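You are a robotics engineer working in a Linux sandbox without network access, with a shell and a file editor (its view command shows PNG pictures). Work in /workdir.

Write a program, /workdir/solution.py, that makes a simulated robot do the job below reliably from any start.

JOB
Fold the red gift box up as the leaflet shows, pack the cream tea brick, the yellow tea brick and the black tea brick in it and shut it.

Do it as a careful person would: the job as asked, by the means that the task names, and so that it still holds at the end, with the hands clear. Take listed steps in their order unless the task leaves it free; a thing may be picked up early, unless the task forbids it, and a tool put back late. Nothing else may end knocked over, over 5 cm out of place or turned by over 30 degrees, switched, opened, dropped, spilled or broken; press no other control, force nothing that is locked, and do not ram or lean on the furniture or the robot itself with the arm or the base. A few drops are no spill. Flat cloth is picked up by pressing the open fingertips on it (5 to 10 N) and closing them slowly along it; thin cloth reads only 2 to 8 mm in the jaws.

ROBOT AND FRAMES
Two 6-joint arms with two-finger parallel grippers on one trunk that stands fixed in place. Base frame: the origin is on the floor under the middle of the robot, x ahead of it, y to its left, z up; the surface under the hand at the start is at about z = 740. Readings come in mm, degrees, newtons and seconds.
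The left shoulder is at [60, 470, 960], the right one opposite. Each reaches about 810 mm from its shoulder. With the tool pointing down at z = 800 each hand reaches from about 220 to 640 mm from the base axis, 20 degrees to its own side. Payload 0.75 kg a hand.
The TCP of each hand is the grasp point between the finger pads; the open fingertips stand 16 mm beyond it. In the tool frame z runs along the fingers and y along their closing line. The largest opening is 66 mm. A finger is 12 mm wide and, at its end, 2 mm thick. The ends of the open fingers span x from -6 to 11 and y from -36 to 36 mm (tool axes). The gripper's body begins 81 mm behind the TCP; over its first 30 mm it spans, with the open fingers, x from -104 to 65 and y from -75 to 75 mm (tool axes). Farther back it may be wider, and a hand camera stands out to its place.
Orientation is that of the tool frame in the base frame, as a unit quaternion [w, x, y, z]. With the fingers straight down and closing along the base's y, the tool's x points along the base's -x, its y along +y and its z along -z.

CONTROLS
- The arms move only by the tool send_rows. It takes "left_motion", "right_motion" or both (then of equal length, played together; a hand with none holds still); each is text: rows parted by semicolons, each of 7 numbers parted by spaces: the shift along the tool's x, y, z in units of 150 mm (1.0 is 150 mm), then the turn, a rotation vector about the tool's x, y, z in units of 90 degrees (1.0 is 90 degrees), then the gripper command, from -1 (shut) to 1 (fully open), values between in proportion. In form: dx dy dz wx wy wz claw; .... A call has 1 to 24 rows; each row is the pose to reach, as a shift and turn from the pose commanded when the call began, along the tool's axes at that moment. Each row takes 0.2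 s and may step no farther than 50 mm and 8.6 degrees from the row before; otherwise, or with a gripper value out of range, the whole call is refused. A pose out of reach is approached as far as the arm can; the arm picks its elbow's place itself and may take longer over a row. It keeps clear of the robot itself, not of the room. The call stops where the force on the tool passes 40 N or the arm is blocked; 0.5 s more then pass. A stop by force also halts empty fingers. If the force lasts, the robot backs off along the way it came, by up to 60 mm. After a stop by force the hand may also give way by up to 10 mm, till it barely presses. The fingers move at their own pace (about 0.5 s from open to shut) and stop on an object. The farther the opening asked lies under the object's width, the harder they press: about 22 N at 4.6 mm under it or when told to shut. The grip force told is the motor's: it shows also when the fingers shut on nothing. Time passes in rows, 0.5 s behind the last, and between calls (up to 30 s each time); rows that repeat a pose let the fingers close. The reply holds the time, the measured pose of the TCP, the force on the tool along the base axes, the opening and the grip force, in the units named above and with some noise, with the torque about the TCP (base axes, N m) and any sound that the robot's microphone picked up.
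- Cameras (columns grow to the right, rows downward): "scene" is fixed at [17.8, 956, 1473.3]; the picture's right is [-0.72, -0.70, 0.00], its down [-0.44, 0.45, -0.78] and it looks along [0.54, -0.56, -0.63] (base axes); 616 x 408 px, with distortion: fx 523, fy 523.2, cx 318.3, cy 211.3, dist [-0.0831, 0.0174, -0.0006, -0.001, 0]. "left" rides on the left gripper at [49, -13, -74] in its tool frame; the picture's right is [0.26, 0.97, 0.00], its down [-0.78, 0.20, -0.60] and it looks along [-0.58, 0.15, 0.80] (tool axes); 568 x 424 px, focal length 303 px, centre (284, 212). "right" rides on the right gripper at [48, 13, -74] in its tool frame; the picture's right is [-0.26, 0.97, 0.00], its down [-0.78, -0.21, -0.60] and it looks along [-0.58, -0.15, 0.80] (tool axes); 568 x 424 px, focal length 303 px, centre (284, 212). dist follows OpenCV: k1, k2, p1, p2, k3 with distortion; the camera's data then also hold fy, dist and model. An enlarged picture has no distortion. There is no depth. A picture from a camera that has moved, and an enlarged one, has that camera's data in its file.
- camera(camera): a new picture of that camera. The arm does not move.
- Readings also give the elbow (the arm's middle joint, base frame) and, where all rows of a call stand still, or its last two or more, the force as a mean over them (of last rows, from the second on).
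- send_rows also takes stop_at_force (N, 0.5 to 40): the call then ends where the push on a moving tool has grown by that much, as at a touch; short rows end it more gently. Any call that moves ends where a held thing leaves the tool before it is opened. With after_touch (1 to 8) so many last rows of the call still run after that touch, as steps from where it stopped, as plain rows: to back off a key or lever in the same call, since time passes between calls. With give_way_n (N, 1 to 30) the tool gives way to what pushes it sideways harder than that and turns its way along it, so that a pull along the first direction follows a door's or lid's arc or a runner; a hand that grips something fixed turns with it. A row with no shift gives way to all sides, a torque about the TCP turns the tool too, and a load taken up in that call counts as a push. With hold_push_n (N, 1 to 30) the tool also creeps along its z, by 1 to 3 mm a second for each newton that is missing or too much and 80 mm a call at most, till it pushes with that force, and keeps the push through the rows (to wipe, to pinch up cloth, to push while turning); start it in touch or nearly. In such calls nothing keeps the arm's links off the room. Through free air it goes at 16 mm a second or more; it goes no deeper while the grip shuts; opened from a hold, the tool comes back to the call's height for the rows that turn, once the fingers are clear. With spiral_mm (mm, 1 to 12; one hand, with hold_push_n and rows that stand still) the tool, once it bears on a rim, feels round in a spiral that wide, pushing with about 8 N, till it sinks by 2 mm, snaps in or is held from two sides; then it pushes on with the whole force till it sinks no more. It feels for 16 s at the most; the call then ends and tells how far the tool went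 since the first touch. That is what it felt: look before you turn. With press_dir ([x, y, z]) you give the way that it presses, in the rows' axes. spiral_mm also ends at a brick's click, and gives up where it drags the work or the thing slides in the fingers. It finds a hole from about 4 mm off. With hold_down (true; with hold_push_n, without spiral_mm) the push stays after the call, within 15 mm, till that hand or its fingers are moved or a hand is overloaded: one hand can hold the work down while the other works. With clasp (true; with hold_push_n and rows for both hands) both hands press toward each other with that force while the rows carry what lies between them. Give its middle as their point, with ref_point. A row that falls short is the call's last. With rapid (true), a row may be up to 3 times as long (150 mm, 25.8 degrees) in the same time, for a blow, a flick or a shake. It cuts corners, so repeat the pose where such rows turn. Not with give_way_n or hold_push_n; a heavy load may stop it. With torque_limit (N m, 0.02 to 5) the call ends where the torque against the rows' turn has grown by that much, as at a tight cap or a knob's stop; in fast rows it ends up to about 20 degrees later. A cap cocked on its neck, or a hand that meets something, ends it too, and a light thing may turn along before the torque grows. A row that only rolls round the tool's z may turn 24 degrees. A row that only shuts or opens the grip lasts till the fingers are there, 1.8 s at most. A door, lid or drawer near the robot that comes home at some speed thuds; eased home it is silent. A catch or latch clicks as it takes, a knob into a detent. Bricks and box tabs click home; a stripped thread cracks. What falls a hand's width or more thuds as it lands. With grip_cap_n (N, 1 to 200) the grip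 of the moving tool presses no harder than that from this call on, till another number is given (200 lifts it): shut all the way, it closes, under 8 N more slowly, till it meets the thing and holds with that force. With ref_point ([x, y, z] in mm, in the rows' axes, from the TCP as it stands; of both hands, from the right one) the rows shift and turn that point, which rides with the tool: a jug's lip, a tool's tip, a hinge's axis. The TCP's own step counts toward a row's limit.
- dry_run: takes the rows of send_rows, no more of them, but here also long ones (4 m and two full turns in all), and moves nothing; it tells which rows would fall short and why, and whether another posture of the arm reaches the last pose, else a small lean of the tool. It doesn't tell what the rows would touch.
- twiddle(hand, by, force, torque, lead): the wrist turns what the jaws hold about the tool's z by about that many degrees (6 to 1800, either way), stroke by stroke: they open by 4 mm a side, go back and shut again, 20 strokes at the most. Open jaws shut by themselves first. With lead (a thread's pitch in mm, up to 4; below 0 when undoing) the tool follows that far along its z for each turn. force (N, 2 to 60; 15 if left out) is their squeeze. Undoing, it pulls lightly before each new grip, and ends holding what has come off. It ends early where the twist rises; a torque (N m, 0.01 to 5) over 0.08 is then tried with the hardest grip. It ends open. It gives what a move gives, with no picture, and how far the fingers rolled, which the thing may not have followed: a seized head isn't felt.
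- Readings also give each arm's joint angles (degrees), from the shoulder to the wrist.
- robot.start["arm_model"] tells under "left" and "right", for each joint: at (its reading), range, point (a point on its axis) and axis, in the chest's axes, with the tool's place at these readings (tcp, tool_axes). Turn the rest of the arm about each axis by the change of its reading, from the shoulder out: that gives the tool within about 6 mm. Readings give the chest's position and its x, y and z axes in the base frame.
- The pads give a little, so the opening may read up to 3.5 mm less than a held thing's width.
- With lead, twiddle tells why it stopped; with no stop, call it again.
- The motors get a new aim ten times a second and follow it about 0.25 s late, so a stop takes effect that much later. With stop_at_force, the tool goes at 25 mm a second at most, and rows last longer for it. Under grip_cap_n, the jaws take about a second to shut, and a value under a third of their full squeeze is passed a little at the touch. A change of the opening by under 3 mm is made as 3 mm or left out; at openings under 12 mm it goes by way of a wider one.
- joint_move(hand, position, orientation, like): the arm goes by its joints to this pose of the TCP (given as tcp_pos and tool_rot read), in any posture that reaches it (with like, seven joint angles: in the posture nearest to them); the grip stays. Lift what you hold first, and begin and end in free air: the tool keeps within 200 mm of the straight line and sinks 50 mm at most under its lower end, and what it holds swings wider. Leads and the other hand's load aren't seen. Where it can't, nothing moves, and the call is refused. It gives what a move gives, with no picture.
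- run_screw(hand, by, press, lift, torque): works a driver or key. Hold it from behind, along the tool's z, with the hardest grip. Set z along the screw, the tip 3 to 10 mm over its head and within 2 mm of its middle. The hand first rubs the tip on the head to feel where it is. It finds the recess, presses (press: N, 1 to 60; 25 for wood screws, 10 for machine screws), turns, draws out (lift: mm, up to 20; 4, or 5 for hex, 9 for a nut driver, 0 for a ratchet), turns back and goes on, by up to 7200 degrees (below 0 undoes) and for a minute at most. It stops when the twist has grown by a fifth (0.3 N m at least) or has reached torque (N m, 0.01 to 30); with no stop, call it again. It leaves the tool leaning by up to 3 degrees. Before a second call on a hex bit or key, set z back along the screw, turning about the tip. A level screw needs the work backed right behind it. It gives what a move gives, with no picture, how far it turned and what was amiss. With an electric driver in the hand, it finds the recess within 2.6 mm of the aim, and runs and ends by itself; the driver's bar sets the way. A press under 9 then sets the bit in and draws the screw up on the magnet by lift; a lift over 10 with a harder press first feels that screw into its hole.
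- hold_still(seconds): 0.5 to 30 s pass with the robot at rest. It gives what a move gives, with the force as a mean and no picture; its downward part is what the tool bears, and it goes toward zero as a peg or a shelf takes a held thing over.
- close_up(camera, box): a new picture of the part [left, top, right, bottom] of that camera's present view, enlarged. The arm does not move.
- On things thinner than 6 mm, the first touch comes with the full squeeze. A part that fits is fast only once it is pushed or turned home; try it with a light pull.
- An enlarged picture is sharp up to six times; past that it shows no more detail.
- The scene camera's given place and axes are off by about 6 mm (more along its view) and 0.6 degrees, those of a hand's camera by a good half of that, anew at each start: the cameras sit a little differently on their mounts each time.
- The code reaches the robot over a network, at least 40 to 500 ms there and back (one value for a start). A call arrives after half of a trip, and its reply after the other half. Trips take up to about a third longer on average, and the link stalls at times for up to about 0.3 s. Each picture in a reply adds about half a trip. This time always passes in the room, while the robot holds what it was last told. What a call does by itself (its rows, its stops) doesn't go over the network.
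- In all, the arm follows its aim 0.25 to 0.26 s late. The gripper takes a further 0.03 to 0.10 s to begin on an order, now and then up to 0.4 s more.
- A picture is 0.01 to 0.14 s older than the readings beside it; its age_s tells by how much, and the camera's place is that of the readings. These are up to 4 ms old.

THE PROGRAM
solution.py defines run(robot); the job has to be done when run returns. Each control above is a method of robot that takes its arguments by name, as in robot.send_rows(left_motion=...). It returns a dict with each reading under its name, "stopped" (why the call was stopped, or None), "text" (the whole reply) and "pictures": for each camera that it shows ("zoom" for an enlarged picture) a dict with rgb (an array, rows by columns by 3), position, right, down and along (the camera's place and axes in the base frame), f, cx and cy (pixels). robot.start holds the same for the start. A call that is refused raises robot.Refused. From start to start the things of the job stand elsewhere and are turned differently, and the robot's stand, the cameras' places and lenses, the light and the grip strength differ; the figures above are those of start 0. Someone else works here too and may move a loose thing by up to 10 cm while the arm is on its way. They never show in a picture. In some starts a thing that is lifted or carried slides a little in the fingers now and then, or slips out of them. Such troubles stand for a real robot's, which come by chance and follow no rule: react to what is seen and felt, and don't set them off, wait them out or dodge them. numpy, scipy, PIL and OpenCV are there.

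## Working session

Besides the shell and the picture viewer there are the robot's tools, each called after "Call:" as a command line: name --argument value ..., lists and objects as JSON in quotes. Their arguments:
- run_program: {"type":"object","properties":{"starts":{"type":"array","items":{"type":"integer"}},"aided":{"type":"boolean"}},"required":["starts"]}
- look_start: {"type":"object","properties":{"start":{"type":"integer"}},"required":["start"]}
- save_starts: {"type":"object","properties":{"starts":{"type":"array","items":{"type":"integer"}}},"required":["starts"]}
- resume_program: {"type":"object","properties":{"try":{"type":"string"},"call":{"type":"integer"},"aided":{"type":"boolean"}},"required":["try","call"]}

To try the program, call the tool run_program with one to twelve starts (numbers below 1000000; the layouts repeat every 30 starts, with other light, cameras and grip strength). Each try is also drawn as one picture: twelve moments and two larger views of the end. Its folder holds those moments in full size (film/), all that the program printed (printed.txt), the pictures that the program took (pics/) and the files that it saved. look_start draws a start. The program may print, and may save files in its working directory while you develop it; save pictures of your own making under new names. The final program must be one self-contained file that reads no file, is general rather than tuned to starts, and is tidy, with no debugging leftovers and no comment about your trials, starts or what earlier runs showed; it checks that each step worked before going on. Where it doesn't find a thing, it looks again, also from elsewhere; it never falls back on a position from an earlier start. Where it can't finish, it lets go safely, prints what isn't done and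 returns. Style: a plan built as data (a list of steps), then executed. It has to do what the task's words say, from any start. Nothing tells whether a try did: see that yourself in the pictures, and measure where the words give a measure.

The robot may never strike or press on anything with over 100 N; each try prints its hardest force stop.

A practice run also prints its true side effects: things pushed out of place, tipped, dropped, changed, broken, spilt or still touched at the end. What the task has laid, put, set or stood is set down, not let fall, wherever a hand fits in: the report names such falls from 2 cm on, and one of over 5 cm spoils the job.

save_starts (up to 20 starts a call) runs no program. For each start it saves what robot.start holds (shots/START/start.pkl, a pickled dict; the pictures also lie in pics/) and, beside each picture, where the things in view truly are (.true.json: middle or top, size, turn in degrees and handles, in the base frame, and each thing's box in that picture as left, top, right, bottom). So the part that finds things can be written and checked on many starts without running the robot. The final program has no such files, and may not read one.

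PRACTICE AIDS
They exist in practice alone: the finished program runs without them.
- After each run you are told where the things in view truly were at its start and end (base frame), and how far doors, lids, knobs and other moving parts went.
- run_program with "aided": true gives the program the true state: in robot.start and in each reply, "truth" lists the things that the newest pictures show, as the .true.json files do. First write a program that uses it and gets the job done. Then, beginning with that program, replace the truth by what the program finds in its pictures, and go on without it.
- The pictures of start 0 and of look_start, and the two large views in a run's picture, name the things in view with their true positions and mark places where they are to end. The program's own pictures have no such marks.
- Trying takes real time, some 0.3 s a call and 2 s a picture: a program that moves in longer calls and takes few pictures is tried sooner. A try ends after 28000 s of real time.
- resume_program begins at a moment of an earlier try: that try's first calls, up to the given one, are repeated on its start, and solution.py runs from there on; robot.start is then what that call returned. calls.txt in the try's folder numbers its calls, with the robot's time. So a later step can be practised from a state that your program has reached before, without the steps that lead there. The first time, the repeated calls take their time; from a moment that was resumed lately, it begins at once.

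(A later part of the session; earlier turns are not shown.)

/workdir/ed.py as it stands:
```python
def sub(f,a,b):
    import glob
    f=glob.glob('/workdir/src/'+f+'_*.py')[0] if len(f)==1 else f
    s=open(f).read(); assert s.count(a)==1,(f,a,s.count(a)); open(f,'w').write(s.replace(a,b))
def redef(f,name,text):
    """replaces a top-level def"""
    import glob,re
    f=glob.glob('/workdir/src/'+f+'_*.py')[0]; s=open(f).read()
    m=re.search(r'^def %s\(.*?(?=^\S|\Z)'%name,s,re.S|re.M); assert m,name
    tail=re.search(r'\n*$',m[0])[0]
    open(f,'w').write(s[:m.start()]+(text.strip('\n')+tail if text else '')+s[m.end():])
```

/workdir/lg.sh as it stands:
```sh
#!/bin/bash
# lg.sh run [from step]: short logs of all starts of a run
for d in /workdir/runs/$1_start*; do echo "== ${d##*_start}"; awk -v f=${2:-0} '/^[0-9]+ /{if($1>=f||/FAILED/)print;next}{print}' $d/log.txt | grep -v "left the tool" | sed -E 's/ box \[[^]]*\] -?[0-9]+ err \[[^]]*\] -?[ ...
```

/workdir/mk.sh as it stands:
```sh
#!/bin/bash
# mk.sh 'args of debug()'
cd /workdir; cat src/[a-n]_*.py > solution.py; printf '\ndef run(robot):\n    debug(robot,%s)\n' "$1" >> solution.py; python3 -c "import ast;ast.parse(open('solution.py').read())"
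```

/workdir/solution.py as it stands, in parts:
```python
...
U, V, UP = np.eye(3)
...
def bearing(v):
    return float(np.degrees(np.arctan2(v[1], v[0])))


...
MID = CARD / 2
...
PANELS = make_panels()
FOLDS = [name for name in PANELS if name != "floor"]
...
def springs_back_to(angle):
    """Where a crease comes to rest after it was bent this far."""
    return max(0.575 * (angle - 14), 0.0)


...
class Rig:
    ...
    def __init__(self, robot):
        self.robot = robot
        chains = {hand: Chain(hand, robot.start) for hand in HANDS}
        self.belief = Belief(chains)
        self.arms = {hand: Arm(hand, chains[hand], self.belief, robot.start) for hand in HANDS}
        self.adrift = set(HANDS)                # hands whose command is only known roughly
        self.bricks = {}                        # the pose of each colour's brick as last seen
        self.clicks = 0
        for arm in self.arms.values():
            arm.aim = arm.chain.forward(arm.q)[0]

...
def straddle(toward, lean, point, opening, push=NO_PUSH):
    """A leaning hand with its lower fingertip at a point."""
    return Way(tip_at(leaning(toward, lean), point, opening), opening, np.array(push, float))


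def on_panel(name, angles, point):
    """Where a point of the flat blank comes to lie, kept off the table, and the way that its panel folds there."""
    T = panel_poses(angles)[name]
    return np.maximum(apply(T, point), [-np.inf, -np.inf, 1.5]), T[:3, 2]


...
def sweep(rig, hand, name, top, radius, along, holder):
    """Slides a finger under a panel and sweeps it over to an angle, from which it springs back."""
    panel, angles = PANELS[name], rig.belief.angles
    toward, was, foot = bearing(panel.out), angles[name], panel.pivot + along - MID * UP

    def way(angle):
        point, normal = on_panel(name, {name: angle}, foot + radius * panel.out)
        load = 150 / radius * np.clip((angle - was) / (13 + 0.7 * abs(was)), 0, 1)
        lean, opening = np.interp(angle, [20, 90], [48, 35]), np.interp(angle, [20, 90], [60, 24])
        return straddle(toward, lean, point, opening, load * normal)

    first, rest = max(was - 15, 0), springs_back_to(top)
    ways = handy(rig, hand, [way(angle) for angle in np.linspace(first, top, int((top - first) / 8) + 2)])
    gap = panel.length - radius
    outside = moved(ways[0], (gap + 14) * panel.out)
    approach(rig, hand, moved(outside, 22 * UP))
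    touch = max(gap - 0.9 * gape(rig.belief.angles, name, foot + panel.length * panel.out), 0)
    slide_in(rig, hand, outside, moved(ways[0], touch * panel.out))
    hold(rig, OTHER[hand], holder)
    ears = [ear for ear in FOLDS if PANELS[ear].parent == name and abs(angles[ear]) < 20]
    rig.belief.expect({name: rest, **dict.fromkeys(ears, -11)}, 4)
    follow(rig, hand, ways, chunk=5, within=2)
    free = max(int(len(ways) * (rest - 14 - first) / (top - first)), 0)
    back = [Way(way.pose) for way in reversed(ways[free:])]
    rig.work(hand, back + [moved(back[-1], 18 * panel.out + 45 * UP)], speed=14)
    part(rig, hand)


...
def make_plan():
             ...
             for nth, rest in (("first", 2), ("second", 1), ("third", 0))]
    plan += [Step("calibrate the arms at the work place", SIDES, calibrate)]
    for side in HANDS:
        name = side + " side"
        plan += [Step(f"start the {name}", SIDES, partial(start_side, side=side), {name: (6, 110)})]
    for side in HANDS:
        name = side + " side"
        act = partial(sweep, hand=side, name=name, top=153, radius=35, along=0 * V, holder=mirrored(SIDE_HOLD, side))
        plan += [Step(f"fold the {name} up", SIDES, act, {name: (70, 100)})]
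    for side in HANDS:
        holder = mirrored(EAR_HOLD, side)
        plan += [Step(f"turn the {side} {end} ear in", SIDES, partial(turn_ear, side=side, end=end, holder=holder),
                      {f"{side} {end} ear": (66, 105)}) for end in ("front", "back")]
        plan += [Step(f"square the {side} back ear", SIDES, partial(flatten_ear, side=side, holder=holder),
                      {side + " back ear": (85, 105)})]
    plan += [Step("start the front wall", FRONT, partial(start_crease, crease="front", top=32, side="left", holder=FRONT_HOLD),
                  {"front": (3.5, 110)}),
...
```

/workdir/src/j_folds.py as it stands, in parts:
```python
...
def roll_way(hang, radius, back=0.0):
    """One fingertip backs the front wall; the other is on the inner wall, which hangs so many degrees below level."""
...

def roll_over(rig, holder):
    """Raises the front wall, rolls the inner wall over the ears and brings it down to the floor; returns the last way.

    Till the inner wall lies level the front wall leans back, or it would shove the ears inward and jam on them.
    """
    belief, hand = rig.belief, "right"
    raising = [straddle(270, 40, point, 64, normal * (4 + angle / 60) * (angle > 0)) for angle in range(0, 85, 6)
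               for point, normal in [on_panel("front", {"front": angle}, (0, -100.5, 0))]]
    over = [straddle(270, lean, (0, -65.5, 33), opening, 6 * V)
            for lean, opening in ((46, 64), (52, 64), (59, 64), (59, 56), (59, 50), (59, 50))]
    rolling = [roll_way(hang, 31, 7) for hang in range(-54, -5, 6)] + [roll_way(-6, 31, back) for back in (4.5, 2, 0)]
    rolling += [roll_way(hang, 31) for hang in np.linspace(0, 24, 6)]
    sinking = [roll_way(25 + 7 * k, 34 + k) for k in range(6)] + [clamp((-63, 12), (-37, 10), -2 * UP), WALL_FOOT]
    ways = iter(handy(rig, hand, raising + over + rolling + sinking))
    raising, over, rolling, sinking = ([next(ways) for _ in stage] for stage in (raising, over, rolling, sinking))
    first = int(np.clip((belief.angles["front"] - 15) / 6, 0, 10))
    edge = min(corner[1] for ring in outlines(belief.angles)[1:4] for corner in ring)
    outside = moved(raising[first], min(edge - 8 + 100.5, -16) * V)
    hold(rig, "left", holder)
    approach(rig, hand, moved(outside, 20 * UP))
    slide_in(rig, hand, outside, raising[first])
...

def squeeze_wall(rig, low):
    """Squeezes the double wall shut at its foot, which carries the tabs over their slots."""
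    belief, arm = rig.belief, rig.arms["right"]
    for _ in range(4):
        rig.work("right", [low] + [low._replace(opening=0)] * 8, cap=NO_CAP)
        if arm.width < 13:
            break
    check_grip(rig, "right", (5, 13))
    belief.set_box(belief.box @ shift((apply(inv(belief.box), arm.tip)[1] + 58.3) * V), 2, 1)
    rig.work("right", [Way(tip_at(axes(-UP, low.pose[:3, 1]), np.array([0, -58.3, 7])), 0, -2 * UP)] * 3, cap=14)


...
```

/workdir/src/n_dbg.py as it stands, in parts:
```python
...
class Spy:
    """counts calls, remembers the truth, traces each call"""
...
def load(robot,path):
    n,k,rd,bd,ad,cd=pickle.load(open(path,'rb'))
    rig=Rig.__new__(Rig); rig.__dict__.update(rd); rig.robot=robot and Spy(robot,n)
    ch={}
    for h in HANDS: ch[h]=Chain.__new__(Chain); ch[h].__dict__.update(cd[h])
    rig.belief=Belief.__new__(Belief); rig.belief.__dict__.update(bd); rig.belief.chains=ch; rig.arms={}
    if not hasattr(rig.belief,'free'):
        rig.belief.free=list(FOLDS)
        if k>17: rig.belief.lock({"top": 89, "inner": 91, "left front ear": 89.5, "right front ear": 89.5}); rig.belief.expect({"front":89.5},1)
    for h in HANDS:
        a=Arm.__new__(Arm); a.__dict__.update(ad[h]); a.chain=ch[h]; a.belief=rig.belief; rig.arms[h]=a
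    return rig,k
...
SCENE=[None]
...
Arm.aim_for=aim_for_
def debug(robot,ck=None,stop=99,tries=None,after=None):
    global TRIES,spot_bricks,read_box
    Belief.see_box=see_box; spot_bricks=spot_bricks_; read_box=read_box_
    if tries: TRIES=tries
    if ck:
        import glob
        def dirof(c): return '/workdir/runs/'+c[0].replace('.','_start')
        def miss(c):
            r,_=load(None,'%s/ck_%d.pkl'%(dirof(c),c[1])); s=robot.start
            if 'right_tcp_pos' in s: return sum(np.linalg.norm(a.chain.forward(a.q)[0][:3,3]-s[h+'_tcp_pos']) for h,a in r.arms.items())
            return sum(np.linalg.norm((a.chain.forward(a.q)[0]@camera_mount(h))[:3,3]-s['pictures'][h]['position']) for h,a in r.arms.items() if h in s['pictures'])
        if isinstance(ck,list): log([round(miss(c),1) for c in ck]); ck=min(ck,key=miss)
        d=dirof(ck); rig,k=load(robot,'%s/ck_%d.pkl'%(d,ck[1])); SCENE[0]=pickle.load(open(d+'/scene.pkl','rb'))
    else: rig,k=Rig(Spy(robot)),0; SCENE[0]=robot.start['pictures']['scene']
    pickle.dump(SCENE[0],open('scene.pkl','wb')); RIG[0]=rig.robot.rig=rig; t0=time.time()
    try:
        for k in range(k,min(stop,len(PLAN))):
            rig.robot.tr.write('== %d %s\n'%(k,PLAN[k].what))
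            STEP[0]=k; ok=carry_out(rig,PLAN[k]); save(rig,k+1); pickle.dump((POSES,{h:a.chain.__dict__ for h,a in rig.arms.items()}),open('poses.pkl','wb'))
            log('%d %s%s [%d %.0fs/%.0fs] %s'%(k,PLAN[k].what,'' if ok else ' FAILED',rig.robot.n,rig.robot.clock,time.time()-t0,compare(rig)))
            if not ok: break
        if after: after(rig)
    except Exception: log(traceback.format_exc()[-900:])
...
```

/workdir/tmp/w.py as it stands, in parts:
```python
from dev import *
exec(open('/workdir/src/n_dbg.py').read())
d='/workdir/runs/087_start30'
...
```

```bash
cd /workdir && python3 - <<'E'
from ed import *
sub('j','''    """Slides a finger under a panel and sweeps it over to an angle, from which it springs back."""
    panel, angles = PANELS[name], rig.belief.angles
    toward, was, foot = bearing(panel.out), angles[name], panel.pivot + along - MID * UP

    def way(angle):
        point, normal = on_panel(name, {name: angle}, foot + radius * panel.out)
        load = 150 / radius * np.clip((angle - was) / (13 + 0.7 * abs(was)), 0, 1)
        lean, opening = np.interp(angle, [20, 90], [48, 35]), np.interp(angle, [20, 90], [60, 24])
        return straddle(toward, lean, point, opening, load * normal)

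    first, rest = max(was - 15, 0), springs_back_to(top)
''','''    """Slides a finger under a panel and sweeps it over to an angle, from which it springs back.

    Each time that the panel has sprung back too far, the finger goes some mm farther.
    """
    panel, angles = PANELS[name], rig.belief.angles
    toward, was, foot = bearing(panel.out), angles[name], panel.pivot + along - MID * UP
    first, rest = max(was - 15, 0), springs_back_to(top)
    if was > 0.75 * rest:
        rig.farther[name] = min(rig.farther[name] + 3.5, 10)

    def way(angle):
        point, normal = on_panel(name, {name: angle}, foot + radius * panel.out)
        onward = np.clip((angle - was) / (13 + 0.7 * abs(was)), 0, 1) * normal
        lean, opening = np.interp(angle, [20, 90], [48, 35]), np.interp(angle, [20, 90], [60, 24])
        return straddle(toward, lean, point + rig.farther[name] * onward, opening, 150 / radius * onward)

''')
sub('g','''        self.clicks = 0
''','''        self.farther = dict.fromkeys(FOLDS, 0)  # mm by which a sweep goes beyond its angle
        self.clicks = 0
''')
sub('k','{name: (70, 100)}','{name: (80, 100)}')
s=open('src/n_dbg.py').read()
s=s.replace("rig.robot=robot and Spy(robot,n)","rig.robot=robot and Spy(robot,n); rig.__dict__.setdefault('farther',dict.fromkeys(FOLDS,0))")
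s=s.replace("tries=None,after=None):","tries=None,after=None,k0=None):").replace("    pickle.dump(SCENE[0],open('scene.pkl'","    if k0 is not None: k=k0\n    pickle.dump(SCENE[0],open('scene.pkl'")
open('src/n_dbg.py','w').write(s)
E
./mk.sh 'ck=("116.88",362),k0=8,stop=21,tries=3'; grep -n "k0" solution.py
```

```text
2397:def debug(robot,ck=None,stop=99,tries=None,after=None,k0=None):
2411:    if k0 is not None: k=k0
2426:    debug(robot,ck=("116.88",362),k0=8,stop=21,tries=3)
```

Call:
resume_program --try "116_start88" --call 362 --aided true

```text
start 88: the program ran to its end; ended at 1466 s after 524 calls; force stops 0; side effects: none; picture: runs/118_start88/film.png
truly, at the start (base frame, mm): red gift box middle [270.0, 237.0, 741.0], turned 33.0 degrees; tea brick middle [400.0, -55.0, 749.0], turned -90.0 degrees; red gift box inside top [269.0, 238.0, 743.0], turned 33.0 degrees; tea brick middle [227.0, -18.0, 749.0], turned -88.0 degrees; tea brick middle [318.0, -238.0, 749.0], turned 137.0 degrees; red gift box right side middle [375.0, 304.0, 741.0], turned to 0.0 degrees (shut 90.0, open 0.0); red gift box right front ear middle [422.0, 231.0, 741.0], turned to -0.0 degrees (shut 90.0, open 0.0); leaflet middle [606.0, 491.0, 873.0], turned -88.0 degrees; red gift box right back ear middle [329.0, 374.0, 741.0], turned to 0.0 degrees (shut 90.0, open 0.0); red gift box right lid wing middle [276.0, 438.0, 741.0], turned to 0.0 degrees (shut 90.0, open 0.0); red gift box front wall middle [316.0, 166.0, 741.0], turned to -0.0 degrees (shut 90.0, open 0.0); red gift box back wall middle [225.0, 308.0, 741.0], turned to -0.0 degrees (shut 90.0, open 0.0); red gift box wall top middle [330.0, 144.0, 741.0], turned to -0.0 degrees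 (shut 90.0, open 0.0); red gift box inner wall middle [344.0, 123.0, 741.0], turned to -0.0 degrees (shut 90.0, open 0.0); red gift box left front ear middle [213.0, 97.0, 741.0], turned to -0.0 degrees (shut 90.0, open 0.0); red gift box lid middle [182.0, 374.0, 741.0], turned to -0.0 degrees (shut 90.0, open 0.0)
truly, at the end (base frame, mm): red gift box middle [504.0, 1.0, 742.0], turned 90.0 degrees; tea brick middle [489.0, -280.0, 749.0], turned 179.0 degrees; red gift box inside top [502.0, 1.0, 743.0], turned 90.0 degrees; tea brick middle [410.0, -281.0, 749.0], turned 180.0 degrees; tea brick middle [330.0, -274.0, 749.0], turned -180.0 degrees; red gift box left lid wing middle [339.0, -96.0, 764.0], turned to 87.9 degrees (shut 90.0, open 0.0); red gift box left back ear middle [450.0, -76.0, 765.0], turned to 101.0 degrees (shut 90.0, open 0.0); leaflet middle [606.0, 491.0, 873.0], turned -88.0 degrees; red gift box left side middle [503.0, -101.0, 764.0], turned to 89.0 degrees (shut 90.0, open 0.0); red gift box lid flap middle [266.0, 2.0, 754.0], turned to 0.1 degrees (shut 90.0, open 0.0); red gift box lid middle [341.0, 2.0, 747.0], turned to 6.4 degrees (shut 90.0, open 0.0); red gift box back wall middle [419.0, 1.0, 742.0], turned to -1.1 degrees (shut 90.0, open 0.0); red gift box right lid wing middle [340.0, 99.0, 764.0], turned to 90.0 degrees (shut 90.0, open 0.0); red gift box wall top middle [562.0, 0.0, 787.0], turned to 85.2 degrees (shut 90.0, open 0.0); red gift box right back ear middle [451.0, 77.0, 765.0], turned to 100.5 degrees (shut 90.0, open 0.0); red gift box inner wall middle [559.0, 0.0, 765.0], turned to 93.8 degrees (shut 90.0, open 0.0)
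truly, parts that move: red gift box right side turns from 90 (shut) to 0 (open) degrees: 0 at the start, -1.9 to 148.8 on the way, 90 at the end; red gift box right front ear turns from 90 (shut) to 0 (open) degrees: -0 at the start, -33.3 to 113.8 on the way, 89.6 at the end; red gift box right back ear turns from 90 (shut) to 0 (open) degrees: 0 at the start, -33.3 to 172 on the way, 100.5 at the end; red gift box right lid wing turns from 90 (shut) to 0 (open) degrees: 0 at the start, 0 to 172 on the way, 90 at the end; red gift box front wall turns from 90 (shut) to 0 (open) degrees: -0 at the start, -0 to 90.6 on the way, 89.4 at the end; red gift box back wall turns from 90 (shut) to 0 (open) degrees: -0 at the start, -2.3 to 3.8 on the way, -1.1 at the end; red gift box wall top turns from 90 (shut) to 0 (open) degrees: -0 at the start, -0 to 96.4 on the way, 85.2 at the end; red gift box inner wall turns from 90 (shut) to 0 (open) degrees: -0 at the start, -0 to 110.1 on the way, 93.8 at the end
```

```bash
cd /workdir && ./lg.sh 118; awk '/== 8 /,/== 9 /' runs/118_start88/trace.txt | grep -E "sweep|look|==" | cut -c1-200; awk '/== 17 /,/== 18 /' runs/118_start88/trace.txt | grep -E "roll_over" | cut -c1-200
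```

```text
== 88
8 fold right side up [396 605s] rs=83(83) rfe=-18(-18) rbe=-18(-18) ls=81(82) lfe=-20(-20) lbe=-20(-20)
9 turn left front ear in [429 671s] lfe=75(75)
10 turn left back ear in [461 733s] lbe=75(76)
11 square left back ear [490 797s] lbe=102(103)
12 turn right front ear in [523 860s] rfe=75(75)
13 turn right back ear in [555 921s] rbe=76(76)
14 square right back ear [585 983s] rbe=101(102)
15 start front wall [664 1109s] front=7(6)
16 bend inner wall [694 1160s] top=50(52)
   [739] send<seat_tabs<lock_front ['heard: click, click']
17 lock front wall [757 1258s] front=89(89) top=85(89) inner=94(91) rs=89(89) rfe=90(90) ls=89(89) lfe=90(89)
18 start lid [813 1355s] top=85(89) inner=94(91) lid=6(6)
19 fold left wing up [850 1410s] top=85(89) inner=94(91) lw=88(87)
20 fold right wing up [886 1465s] top=85(89) inner=94(91) rw=90(89)
== 8 fold the right side up
365 560s take_of_box<look<approach | 
   look r 193/217 [-0.2  0.8  0.3] d0.005
366 562s send<slide_in<sweep r[129 -2 41] lag[-1 2 3] w38.5 F[-1 0 3 0] | 
367 563s send<slide_in<sweep r[127 -2 40] lag[-2 2 3] w38.5 F[6 -7 4 0] | 
368 564s send<slide_in<sweep r[123 -1 43] lag[-2 1 2] w38.5 F[4 -5 -1 0] | 
369 565s send<slide_in<sweep r[106 -2 43] lag[-2 2 2] w38.5 F[6 -8 5 0] | 
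372 570s take_of_box<look<approach | 
   look l 28/28 [ 1.  -0.9  0.1] d0.018
373 572s send<hold<sweep l[-16 -2 2] lag[1 2 -1] w0.0 F[-2 0 25 25] | x=358 y=-2 z=741
374 574s send<follow<sweep l[-16 -2 2] lag[1 2 -1] w0.0 F[0 2 26 25] r[93 -1 42] lag[-2 1 1] w23.8 F[8 -7 3 0] | rs=89 x=359 y=-3
375 575s send<follow<sweep l[-16 -2 2] lag[1 2 -1] w0.0 F[-9 -5 25 26] r[91 -1 42] lag[0 1 2] w23.8 F[8 -7 3 1] | rs=91
376 576s send<follow<sweep l[-16 -2 2] lag[1 2 -1] w0.0 F[-6 -3 24 26] r[68 -1 34] lag[0 1 0] w23.5 F[8 -8 7 0] | rs=129
377 578s send<follow<sweep l[-16 -1 2] lag[1 1 -1] w0.0 F[-1 1 26 25] r[60 -1 27] lag[-1 1 -5] w23.8 F[17 -12 16 0] | rs=145 rfe=-20 rbe=-20
378 578s send<follow<sweep l[-16 -1 2] lag[1 1 -1] w0.0 F[-7 -1 25 25] r[59 0 25] lag[1 0 -2] w23.8 F[18 -15 17 0] | rs=149 rfe=-33 rbe=-33
379 582s send<sweep l[-16 -2 2] lag[1 2 -1] w0.0 F[-8 -4 25 25] r[122 1 88] lag[0 -1 1] w23.5 F[-6 7 -6 0] | rs=83 rfe=-18 rbe=-18
== 9 turn the left front ear in
698 1169s send<hold<roll_over l[-2 24 3] lag[2 0 -2] w0.0 F[-11 9 23 25] | x=404 y=20 z=741
702 1175s send<slide_in<roll_over l[-1 24 3] lag[1 1 -2] w0.0 F[-6 6 23 26] r[ -2 -120 19] lag[2 2 3] w65.6 F[2 0 6 0] | 
703 1176s send<slide_in<roll_over l[-1 24 3] lag[1 1 -2] w0.0 F[-6 6 23 25] r[ -2 -118 19] lag[2 2 2] w65.6 F[-9 -7 5 0] | 
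704 1177s send<slide_in<roll_over l[-1 24 3] lag[1 1 -2] w0.0 F[-7 5 23 26] r[ -2 -113 20] lag[2 1 2] w65.6 F[-9 -7 5 0] | 
705 1179s send<slide_in<roll_over l[-1 24 3] lag[0 2 -2] w0.0 F[-6 6 22 25] r[-1 -76 21] lag[1 0 2] w65.8 F[-9 -9 4 0] | x=405
706 1182s send<roll_over<lock_front l[0 24 3] lag[0 2 -2] w0.0 F[-5 7 22 26] r[ 1 -45 60] lag[-1 2 1] w66.0 F[-12 -14 4 1] | front=78 rs=76 rfe=86 ls=76 lfe=86
707 1184s send<follow<roll_over l[0 24 3] lag[0 2 -2] w0.0 F[-6 7 21 26] r[ 3 -49 60] lag[-3 0 1] w66.0 F[3 -1 4 1] | front=80 top=48 lfe=87
708 1185s send<follow<roll_over l[0 23 3] lag[0 2 -2] w0.0 F[-8 6 20 26] r[ 1 -52 54] lag[-1 -1 0] w50.6 F[1 0 3 1] | front=84 top=47 rfe=91 lfe=91
709 1187s send<follow<roll_over l[0 23 3] lag[0 2 -2] w0.0 F[-11 7 22 26] r[-2 -60 52] lag[2 -1 0] w47.5 F[-3 -4 -6 0] | front=72 top=58 rfe=84 lfe=84
710 1189s send<follow<roll_over l[0 23 3] lag[0 2 -2] w0.0 F[-5 3 22 26] r[-2 -56 50] lag[2 -1 -2] w44.4 F[-1 -3 -3 1] | front=75 top=67 inner=3 rfe=89 lfe=89
711 1191s send<follow<roll_over l[0 23 3] lag[0 2 -2] w0.0 F[-4 3 21 25] r[-1 -55 42] lag[1 0 -0] w41.8 F[-8 -9 7 1] | top=85 inner=6 rs=84 rfe=94 ls=84 lfe=95
712 1192s send<follow<roll_over l[0 23 3] lag[0 2 -2] w0.0 F[-4 4 23 26] r[-1 -48 39] lag[1 2 3] w41.6 F[-11 -11 5 0] | front=82 rs=86 rfe=102 ls=86 lfe=104
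713 1193s send<follow<roll_over l[0 23 3] lag[0 2 -2] w0.0 F[-2 3 22 26] r[-1 -48 39] lag[1 1 3] w41.6 F[-12 -12 5 0] | 
714 1194s send<follow<roll_over l[0 23 3] lag[0 2 -2] w0.0 F[-2 3 21 26] r[-1 -48 39] lag[1 1 3] w41.6 F[-7 -7 3 1] | 
715 1196s send<follow<roll_over l[0 23 3] lag[0 2 -2] w0.0 F[1 1 20 25] r[0 -46 35] lag[0 0 1] w38.9 F[-12 -12 6 1] | front=86 top=92 rs=91 rfe=103 ls=91 lfe=105
716 1197s send<follow<roll_over l[0 23 3] lag[0 2 -1] w0.0 F[1 0 20 25] r[0 -46 35] lag[0 0 -4] w37.2 F[-13 -13 11 4] | top=94 inner=11 rs=89 rfe=89 ls=92 lfe=102
717 1198s send<follow<roll_over l[0 23 3] lag[0 2 -2] w0.0 F[-4 2 19 26] r[0 -46 35] lag[0 0 -3] w37.2 F[-14 -14 12 4] | 
718 1199s send<follow<roll_over l[0 23 3] lag[0 2 -2] w0.0 F[-2 3 19 26] r[0 -46 35] lag[0 0 -3] w37.2 F[-4 -3 17 4] | 
719 1202s send<withdraw<roll_over l[0 112 96] lag[0 1 2] w0.0 F[9 -6 -6 26] | inner=12 lfe=101 x=406 y=20
720 1203s send<follow<roll_over r[ 3 -43 36] lag[-3 -2 -8] w36.5 F[-14 -16 17 3] | top=92 inner=16 x=408 y=22
721 1204s send<follow<roll_over r[ 3 -44 35] lag[-3 -2 -8] w36.3 F[-4 -4 22 2] | inner=17 lfe=100
722 1205s send<follow<roll_over r[ 3 -44 34] lag[-3 -3 -13] w35.4 F[-15 -20 25 8] | top=87 inner=28 lfe=98
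723 1206s send<follow<roll_over r[ 2 -44 32] lag[-2 -2 -11] w34.8 F[-12 -14 25 4] | top=85 inner=35 lfe=97
724 1207s send<follow<roll_over r[-3 -53 0] lag[3 4 13] w28.2 F[7 9 14 24] | front=88 top=96 inner=57 ls=90 lfe=90 x=406 y=14 yaw=0
725 1208s send<follow<roll_over r[-3 -54 -0] lag[3 4 14] w27.7 F[11 14 3 0] | top=95 inner=63 x=407 y=16
726 1209s anchor<follow<roll_over l[-2 113 97] lag[0 0 0] w0.0 F[0 0 -1 26] | 
727 1210s anchor<follow<roll_over r[-3 -53 0] lag[0 0 -0] w28.4 F[-8 -9 0 2] | inner=59 y=14 z=742
728 1211s send<follow<roll_over r[-3 -53 0] lag[3 4 13] w28.6 F[3 4 -5 3] | 
729 1213s send<follow<roll_over r[ 2 -50 9] lag[-2 0 -2] w28.8 F[-14 -22 4 6] | top=90 inner=63 back=4 x=412 y=18 z=746 tilt=4
```

```bash
cd /workdir && for r in 116_start41 116_start84 116_start88; do echo "#### $r"; awk '/== 17 /,/== 18 /' runs/$r/trace.txt | grep -E "roll_over" | grep -v -E "slide_in|anchor|hold<" | sed -E 's/ l\[[^]]*\] lag\[[^]]*\] w0.0 F\[[^]]*\]//; s/[0-9]+s send<//; s/<roll_over//' | cut -c1-160; done
```

```text
#### 116_start41
662 roll_over<lock_front r[ 2 -46 58] lag[-2 3 2] w66.1 F[-10 -13 1 2] | front=79 rs=76 rfe=87 ls=77 lfe=86
663 follow r[ 2 -50 60] lag[-2 1 0] w65.8 F[1 -2 4 1] | front=86 top=49 rfe=94 lfe=94
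664 follow r[ 1 -52 55] lag[-1 0 -1] w50.8 F[0 -2 5 1] | front=88 top=48 rfe=97 lfe=97
665 follow r[-2 -60 51] lag[2 -1 1] w47.9 F[0 -3 -8 0] | front=76 top=59 rfe=86 lfe=86
666 follow r[-1 -55 48] lag[1 -2 -1] w44.8 F[0 -2 -5 0] | front=81 top=67 inner=3 rs=79 rfe=94 ls=79 lfe=94
667 follow r[-1 -54 44] lag[1 -1 -2] w39.2 F[-9 -9 6 1] | front=80 top=84 inner=6 rs=85 rfe=96 ls=85 lfe=96
668 follow r[-1 -49 39] lag[1 2 3] w42.3 F[-10 -10 6 0] | front=87 top=85 rs=87 rfe=105 ls=87 lfe=104
669 follow r[-1 -48 39] lag[1 1 3] w42.3 F[-9 -11 4 0] | 
670 follow r[-1 -47 40] lag[1 1 2] w42.3 F[-4 -5 6 0] | rfe=102 lfe=102
671 follow r[0 -46 36] lag[0 0 1] w39.5 F[-9 -11 5 0] | front=89 top=94 inner=7 rs=91 rfe=98 ls=91 lfe=98
672 follow r[0 -47 33] lag[0 1 -1] w36.8 F[-10 -12 9 1] | top=97 inner=13 rfe=94 lfe=96
673 withdraw | rfe=91
674 follow r[ 1 -45 30] lag[-1 -1 -3] w38.5 F[-2 -2 11 6] | inner=19 rfe=90 lfe=94
675 follow r[ 2 -47 21] lag[-2 0 0] w33.6 F[-11 -14 8 1] | top=98 inner=38 lfe=92
676 follow r[ 1 -51 11] lag[-1 2 2] w26.6 F[-3 -4 0 4] | inner=56 lfe=90 z=742
679 follow r[0 -50 12] lag[0 1 2] w26.6 F[11 13 -3 4] | x=409 y=30
680 follow r[ 2 -49 12] lag[-2 -1 -5] w26.9 F[-14 -20 6 5] | inner=60 x=410 y=33 z=741
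681 follow r[ 2 -48 12] lag[-2 -1 -5] w26.9 F[-11 -17 7 5] | top=98 x=411 y=34
#### 116_start84
700 roll_over<lock_front r[0 -47 58] lag[1 4 3] w66.0 F[-10 -13 2 0] | front=78 rs=73 rfe=86 ls=74 lfe=86 x=415
701 follow r[ 1 -50 60] lag[-1 1 1] w66.0 F[2 -1 3 0] | front=83 top=46 rfe=92 lfe=91
702 follow r[ 0 -54 55] lag[0 1 -1] w50.7 F[2 -2 4 1] | front=85 top=45 rfe=94 lfe=93
703 follow r[-3 -60 52] lag[3 0 1] w47.8 F[-2 -3 -8 0] | front=75 top=55 rfe=84 lfe=85
704 follow r[-2 -57 48] lag[2 -1 -1] w44.9 F[-1 -3 -5 0] | front=80 top=63 inner=3 rs=74 rfe=95 ls=76 lfe=93 y=20
705 follow r[-1 -53 44] lag[1 -2 -2] w39.4 F[-11 -10 6 1] | front=82 top=77 inner=5 rs=80 rfe=104 ls=82 lfe=100
706 follow r[-1 -48 40] lag[1 1 2] w42.4 F[-11 -11 5 0] | front=88 rs=83 rfe=112 ls=84 lfe=108 x=416
707 follow r[0 -46 34] lag[0 0 2] w39.8 F[-9 -9 7 1] | front=90 top=88 inner=7 rs=91 ls=90
708 follow r[0 -47 35] lag[0 0 -3] w37.4 F[-14 -17 13 2] | top=91 inner=9 rs=92 rfe=109 ls=91 lfe=105
709 withdraw | ls=89 lfe=92 y=21
710 follow r[ 3 -43 36] lag[-2 -2 -9] w36.8 F[-14 -17 18 0] | top=90 inner=11 x=418 y=24
711 follow r[ 3 -43 36] lag[-3 -2 -8] w36.7 F[-15 -18 20 0] | rfe=108 lfe=90
712 follow r[ 3 -42 36] lag[-3 -4 -15] w36.1 F[-16 -21 26 6] | top=88 inner=15 y=25
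713 follow r[ 3 -42 36] lag[-3 -4 -15] w36.1 F[-7 -9 28 7] | rfe=107
714 follow r[ 4 -42 36] lag[-4 -7 -23] w45.6 F[-3 -4 4 0] | top=86 inner=17 x=419 y=29
771 roll_over<lock_front r[ 1 -42 64] lag[-1 0 -4] w66.0 F[-9 -12 5 0] | front=82 top=49 rs=74 rfe=91 ls=78 lfe=89
772 follow r[ 5 -46 73] lag[-5 -3 -12] w65.0 F[3 -1 10 0] | front=89 top=46 rfe=100 lfe=97
773 follow r[ 5 -47 72] lag[-5 -2 -12] w64.2 F[0 -4 15 0] | 
774 follow r[ 5 -47 72] lag[-5 -2 -12] w63.8 F[7 0 18 0] | 
775 follow r[-7 -56 39] lag[7 3 15] w50.6 F[4 2 6 2] | front=76 top=69 inner=8 rs=77 rfe=92 ls=80 lfe=88 y=17
776 follow r[-7 -56 39] lag[7 3 15] w50.4 F[2 1 1 1] | 
777 follow r[-6 -56 40] lag[6 3 14] w50.1 F[5 3 -3 0] | 
778 follow r[ 1 -60 59] lag[-1 -1 -6] w47.3 F[-1 -3 -9 0] | front=77 top=50 inner=5 rfe=86 lfe=87
779 follow r[ 1 -60 58] lag[-1 -1 -5] w47.3 F[-3 -5 -5 1] | x=414
780 follow r[ 1 -59 59] lag[-1 -2 -6] w47.3 F[-1 -4 -3 0] | front=79
781 follow r[ 0 -59 47] lag[0 2 1] w44.5 F[0 -3 -5 1] | front=74 top=68 inner=7 rfe=88
782 follow r[ 1 -55 43] lag[-1 0 -1] w41.9 F[-7 -9 7 1] | front=78 top=78 inner=10 rs=82 rfe=96 ls=83 lfe=93
783 follow r[ 1 -49 40] lag[-1 2 2] w41.5 F[-8 -10 5 0] | front=84 top=79 rs=84 rfe=104 ls=85 lfe=101
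784 follow r[ 1 -49 40] lag[-1 2 2] w41.5 F[-6 -11 5 0] | 
785 follow r[ 0 -49 40] lag[0 2 2] w41.7 F[-6 -10 3 1] | 
786 follow r[-1 -46 36] lag[1 0 1] w39.5 F[-1 -5 7 3] | front=89 top=85 rs=89 rfe=108 ls=89 lfe=105
787 follow r[-1 -46 33] lag[1 0 -1] w37.7 F[-11 -14 11 3] | top=90 inner=14 rs=92 rfe=104 lfe=95
788 withdraw | lfe=92 x=413 y=18
789 follow r[ 0 -44 34] lag[0 -2 -6] w36.9 F[-11 -16 15 2] | inner=18 rfe=103 x=414 y=20
790 follow r[ 0 -43 33] lag[0 -2 -6] w36.7 F[-12 -17 18 1] | inner=19 lfe=91
791 follow r[ 1 -43 31] lag[-1 -3 -10] w35.2 F[-13 -17 20 4] | top=85 inner=30 rfe=100 lfe=90 x=415 y=21
792 follow r[ 1 -43 29] lag[-1 -3 -8] w34.5 F[-4 -7 22 2] | top=84 inner=37 rfe=99
793 follow r[-1 -51 4] lag[1 2 10] w27.0 F[6 11 12 5] | front=90 top=98 inner=57 rs=90 rfe=90 x=414 y=17 yaw=1
794 follow r[-1 -51 3] lag[1 2 10] w26.9 F[9 10 7 5] | 
795 follow r[ 0 -52 7] lag[0 2 -0] w27.9 F[-14 -20 6 7] | front=89 top=96 inner=62 x=415 y=19 z=742
#### 116_start88
670 roll_over<lock_front r[ 1 -44 61] lag[-1 1 -0] w66.0 F[-9 -13 2 0] | front=79 rs=72 rfe=88 ls=76 lfe=86
671 follow r[ 1 -49 60] lag[-1 0 -0] w66.0 F[2 0 4 0] | front=81 top=47 rfe=89
672 follow r[0 -52 54] lag[0 0 0] w50.6 F[0 -3 4 1] | front=82 top=48 rfe=92 lfe=90
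673 follow r[-1 -61 55] lag[1 1 -2] w47.5 F[-2 -3 -6 0] | front=71 top=57 rfe=83 lfe=84
674 follow r[-1 -56 49] lag[1 -1 -1] w44.7 F[-2 -4 -4 1] | front=75 top=68 inner=3 rs=74 rfe=92 lfe=89
675 follow r[0 -54 43] lag[0 -1 -1] w39.4 F[-10 -9 8 1] | front=76 top=83 inner=6 rs=81 rfe=102 ls=83 lfe=96 y=19
676 follow r[0 -49 39] lag[0 2 3] w42.5 F[-10 -11 6 1] | front=84 rs=84 rfe=112 ls=85 lfe=105
677 follow r[0 -47 39] lag[0 0 3] w42.2 F[-2 -3 6 0] | rfe=113
678 follow r[ 0 -47 39] lag[0 0 3] w42.5 F[-2 -5 3 0] | 
679 follow r[0 -47 37] lag[0 1 0] w39.6 F[-9 -11 7 1] | front=85 top=91 rs=90 rfe=111 ls=90 lfe=102
680 follow r[ 0 -47 36] lag[0 1 -5] w37.4 F[-13 -17 14 3] | top=94 inner=9 rs=92 rfe=109 ls=91 lfe=99
681 follow r[ 0 -47 36] lag[0 1 -5] w37.4 F[-15 -20 18 2] | lfe=94
682 follow r[ 0 -47 36] lag[0 0 -5] w37.4 F[-9 -15 19 2] | lfe=93
683 withdraw | top=92 inner=10 ls=89 lfe=90 x=404 y=22
684 follow r[ 3 -41 38] lag[-3 -4 -10] w37.4 F[-13 -19 20 2] | inner=12 x=406 y=25
685 follow r[ 3 -41 38] lag[-3 -4 -10] w37.2 F[0 -1 24 2] | front=86 top=91
686 follow r[ 3 -41 39] lag[-3 -5 -18] w37.2 F[4 5 4 10] | top=90 inner=14 rfe=108
743 roll_over<lock_front r[ 0 -43 62] lag[0 1 -1] w66.0 F[-10 -13 3 0] | front=82 top=49 rs=73 rfe=90 ls=79 lfe=88
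744 follow r[ 0 -49 61] lag[0 0 -0] w66.0 F[3 0 2 0] | front=83 top=47
745 follow r[ 1 -52 55] lag[-1 0 -1] w50.6 F[3 1 3 1] | front=84 top=46 rfe=93 lfe=89
746 follow r[-2 -60 54] lag[2 0 -1] w47.7 F[-2 -4 -5 0] | front=73 top=57 rfe=84 lfe=85
747 follow r[-2 -57 49] lag[2 -1 -1] w44.9 F[-3 -4 -5 0] | front=77 top=67 inner=3 rs=74 rfe=93 lfe=88
748 follow r[-1 -54 42] lag[1 -1 -0] w39.6 F[-11 -8 6 1] | front=78 top=83 inner=6 rs=82 rfe=102 ls=85 lfe=94
749 follow r[0 -49 39] lag[0 2 3] w42.7 F[-11 -11 6 0] | front=85 rs=85 rfe=111 ls=86 lfe=102
750 follow r[0 -49 39] lag[0 2 3] w42.7 F[-6 -7 6 0] | 
751 follow r[0 -48 39] lag[0 1 3] w42.7 F[-9 -11 4 0] | 
752 follow r[ 1 -45 37] lag[-1 -1 -0] w39.8 F[-11 -11 5 0] | front=88 top=88 rs=90 ls=89 lfe=101
753 follow r[ 1 -47 36] lag[-1 0 -5] w37.0 F[-11 -15 12 1] | front=88 top=92 inner=9 rs=92 rfe=107 ls=90 lfe=97
754 follow r[ 1 -46 36] lag[-1 0 -5] w37.0 F[-10 -13 16 1] | ls=89 lfe=91
755 follow r[ 1 -46 36] lag[-1 0 -4] w37.0 F[-5 -7 17 0] | inner=10
756 withdraw | top=91 inner=11 rfe=106 lfe=90
757 follow r[ 2 -43 37] lag[-2 -2 -9] w39.2 F[-14 -19 21 0] | inner=12 x=408 y=22
758 follow r[ 2 -43 37] lag[-2 -2 -9] w39.4 F[-9 -13 23 0] | top=90 inner=14
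759 follow r[ 3 -41 38] lag[-3 -5 -17] w35.9 F[-16 -21 27 8] | top=88 inner=17 rfe=105
760 follow r[ 3 -41 37] lag[-3 -5 -16] w35.9 F[-12 -16 27 8] | front=88 top=88 inner=19
761 follow r[-1 -53 4] lag[1 4 9] w27.1 F[5 8 11 6] | front=90 top=98 inner=58 rs=90 rfe=90 x=407 y=14
762 follow r[-2 -54 0] lag[2 5 13] w26.8 F[1 2 9 4] | y=13
763 follow r[-1 -49 7] lag[1 -1 0] w26.8 F[-9 -13 3 5] | top=91 inner=67 back=2 x=408 y=20 z=744 tilt=2
```

```bash
cd /workdir && python3 - <<'E'
s=open('src/j_folds.py').read()
a=s.index('def roll_over('); b=s.index('def squeeze_wall(')
t=s[a:b]
t=t.replace('''    rolling = [roll_way(hang, 31, 7) for hang in range(-54, -5, 6)] + [roll_way(-6, 31, back) for back in (4.5, 2, 0)]
    rolling += [roll_way(hang, 31) for hang in np.linspace(0, 24, 6)]
''','''    rolling = [roll_way(hang, 31, 7) for hang in range(-54, 13, 6)] + [roll_way(12, 31, back) for back in (4.5, 2, 0)]
    rolling += [roll_way(hang, 31) for hang in (15, 20, 24)]
''')
open('src/m_exp.py','w').write('\n\n'+t)
E
./mk.sh 'ck=("116.88",658),stop=18,tries=1'
cat > ro.sh <<'E'
#!/bin/bash
for r in "$@"; do echo "#### $r"; grep -E "^(!!|17 )" runs/$r/log.txt | cut -c1-140; awk '/== 17 /,/== 18 /' runs/$r/trace.txt | grep -E "roll_over|squeeze_wall" | grep -v -E "slide_in|anchor|hold<" | sed -E 's/ l\[[^]]*\] lag\[[^]]*\] w0.0 F\[[^]]*\]//; s/[0-9]+s send<//; s/<roll_over//; s/<lock_front//' | cut -c1-160; done
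E
chmod +x ro.sh
```

```text
(no output)
```

Call:
resume_program --try "116_start88" --call 658 --aided true

```text
start 88: the program ran to its end; ended at 1195 s after 67 calls; force stops 0; side effects: none; picture: runs/119_start88/film.png
truly, at the start (base frame, mm): red gift box middle [270.0, 237.0, 741.0], turned 33.0 degrees; tea brick middle [400.0, -55.0, 749.0], turned -90.0 degrees; red gift box inside top [269.0, 238.0, 743.0], turned 33.0 degrees; tea brick middle [227.0, -18.0, 749.0], turned -88.0 degrees; tea brick middle [318.0, -238.0, 749.0], turned 137.0 degrees; red gift box right side middle [375.0, 304.0, 741.0], turned to 0.0 degrees (shut 90.0, open 0.0); red gift box right front ear middle [422.0, 231.0, 741.0], turned to -0.0 degrees (shut 90.0, open 0.0); leaflet middle [606.0, 491.0, 873.0], turned -88.0 degrees; red gift box right back ear middle [329.0, 374.0, 741.0], turned to 0.0 degrees (shut 90.0, open 0.0); red gift box right lid wing middle [276.0, 438.0, 741.0], turned to 0.0 degrees (shut 90.0, open 0.0); red gift box front wall middle [316.0, 166.0, 741.0], turned to -0.0 degrees (shut 90.0, open 0.0); red gift box back wall middle [225.0, 308.0, 741.0], turned to -0.0 degrees (shut 90.0, open 0.0); red gift box wall top middle [330.0, 144.0, 741.0], turned to -0.0 degrees (shut 90.0, open 0.0); red gift box inner wall middle [344.0, 123.0, 741.0], turned to -0.0 degrees (shut 90.0, open 0.0); red gift box left front ear middle [213.0, 97.0, 741.0], turned to -0.0 degrees (shut 90.0, open 0.0); red gift box lid middle [182.0, 374.0, 741.0], turned to -0.0 degrees (shut 90.0, open 0.0)
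truly, at the end (base frame, mm): red gift box middle [403.0, 28.0, 742.0], turned -2.0 degrees; tea brick middle [489.0, -280.0, 749.0], turned 179.0 degrees; red gift box inside top [403.0, 29.0, 743.0], turned -2.0 degrees; tea brick middle [410.0, -281.0, 749.0], turned 180.0 degrees; tea brick middle [330.0, -274.0, 749.0], turned -180.0 degrees; red gift box wall top middle [401.0, -31.0, 787.0], turned to 85.1 degrees (shut 90.0, open 0.0); red gift box front wall middle [401.0, -34.0, 764.0], turned to 89.4 degrees (shut 90.0, open 0.0); red gift box inner wall middle [401.0, -27.0, 765.0], turned to 93.9 degrees (shut 90.0, open 0.0); red gift box left side middle [301.0, 31.0, 764.0], turned to 89.0 degrees (shut 90.0, open 0.0); red gift box lid flap middle [412.0, 265.0, 742.0], turned to 0.0 degrees (shut 90.0, open 0.0); leaflet middle [606.0, 491.0, 873.0], turned -88.0 degrees; red gift box left back ear middle [328.0, 84.0, 764.0], turned to 101.1 degrees (shut 90.0, open 0.0); red gift box left lid wing middle [296.0, 197.0, 742.0], turned to 0.6 degrees (shut 90.0, open 0.0); red gift box lid middle [409.0, 191.0, 742.0], turned to 0.2 degrees (shut 90.0, open 0.0); red gift box right side middle [505.0, 24.0, 764.0], turned to 89.0 degrees (shut 90.0, open 0.0); red gift box right back ear middle [482.0, 82.0, 764.0], turned to 92.4 degrees (shut 90.0, open 0.0)
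truly, parts that move: red gift box right side turns from 90 (shut) to 0 (open) degrees: 0 at the start, 0 to 92.2 on the way, 89 at the end; red gift box right front ear turns from 90 (shut) to 0 (open) degrees: -0 at the start, -6.9 to 134.9 on the way, 89.6 at the end; red gift box right back ear turns from 90 (shut) to 0 (open) degrees: 0 at the start, -7.7 to 172 on the way, 92.4 at the end; red gift box right lid wing turns from 90 (shut) to 0 (open) degrees: 0 at the start, 0 to 0.1 on the way, 0.1 at the end; red gift box front wall turns from 90 (shut) to 0 (open) degrees: -0 at the start, -0 to 90.8 on the way, 89.4 at the end; red gift box back wall turns from 90 (shut) to 0 (open) degrees: -0 at the start, -0.4 to 2 on the way, -0 at the end; red gift box wall top turns from 90 (shut) to 0 (open) degrees: -0 at the start, -0 to 95 on the way, 85.1 at the end; red gift box inner wall turns from 90 (shut) to 0 (open) degrees: -0 at the start, -0 to 110.4 on the way, 93.9 at the end
```

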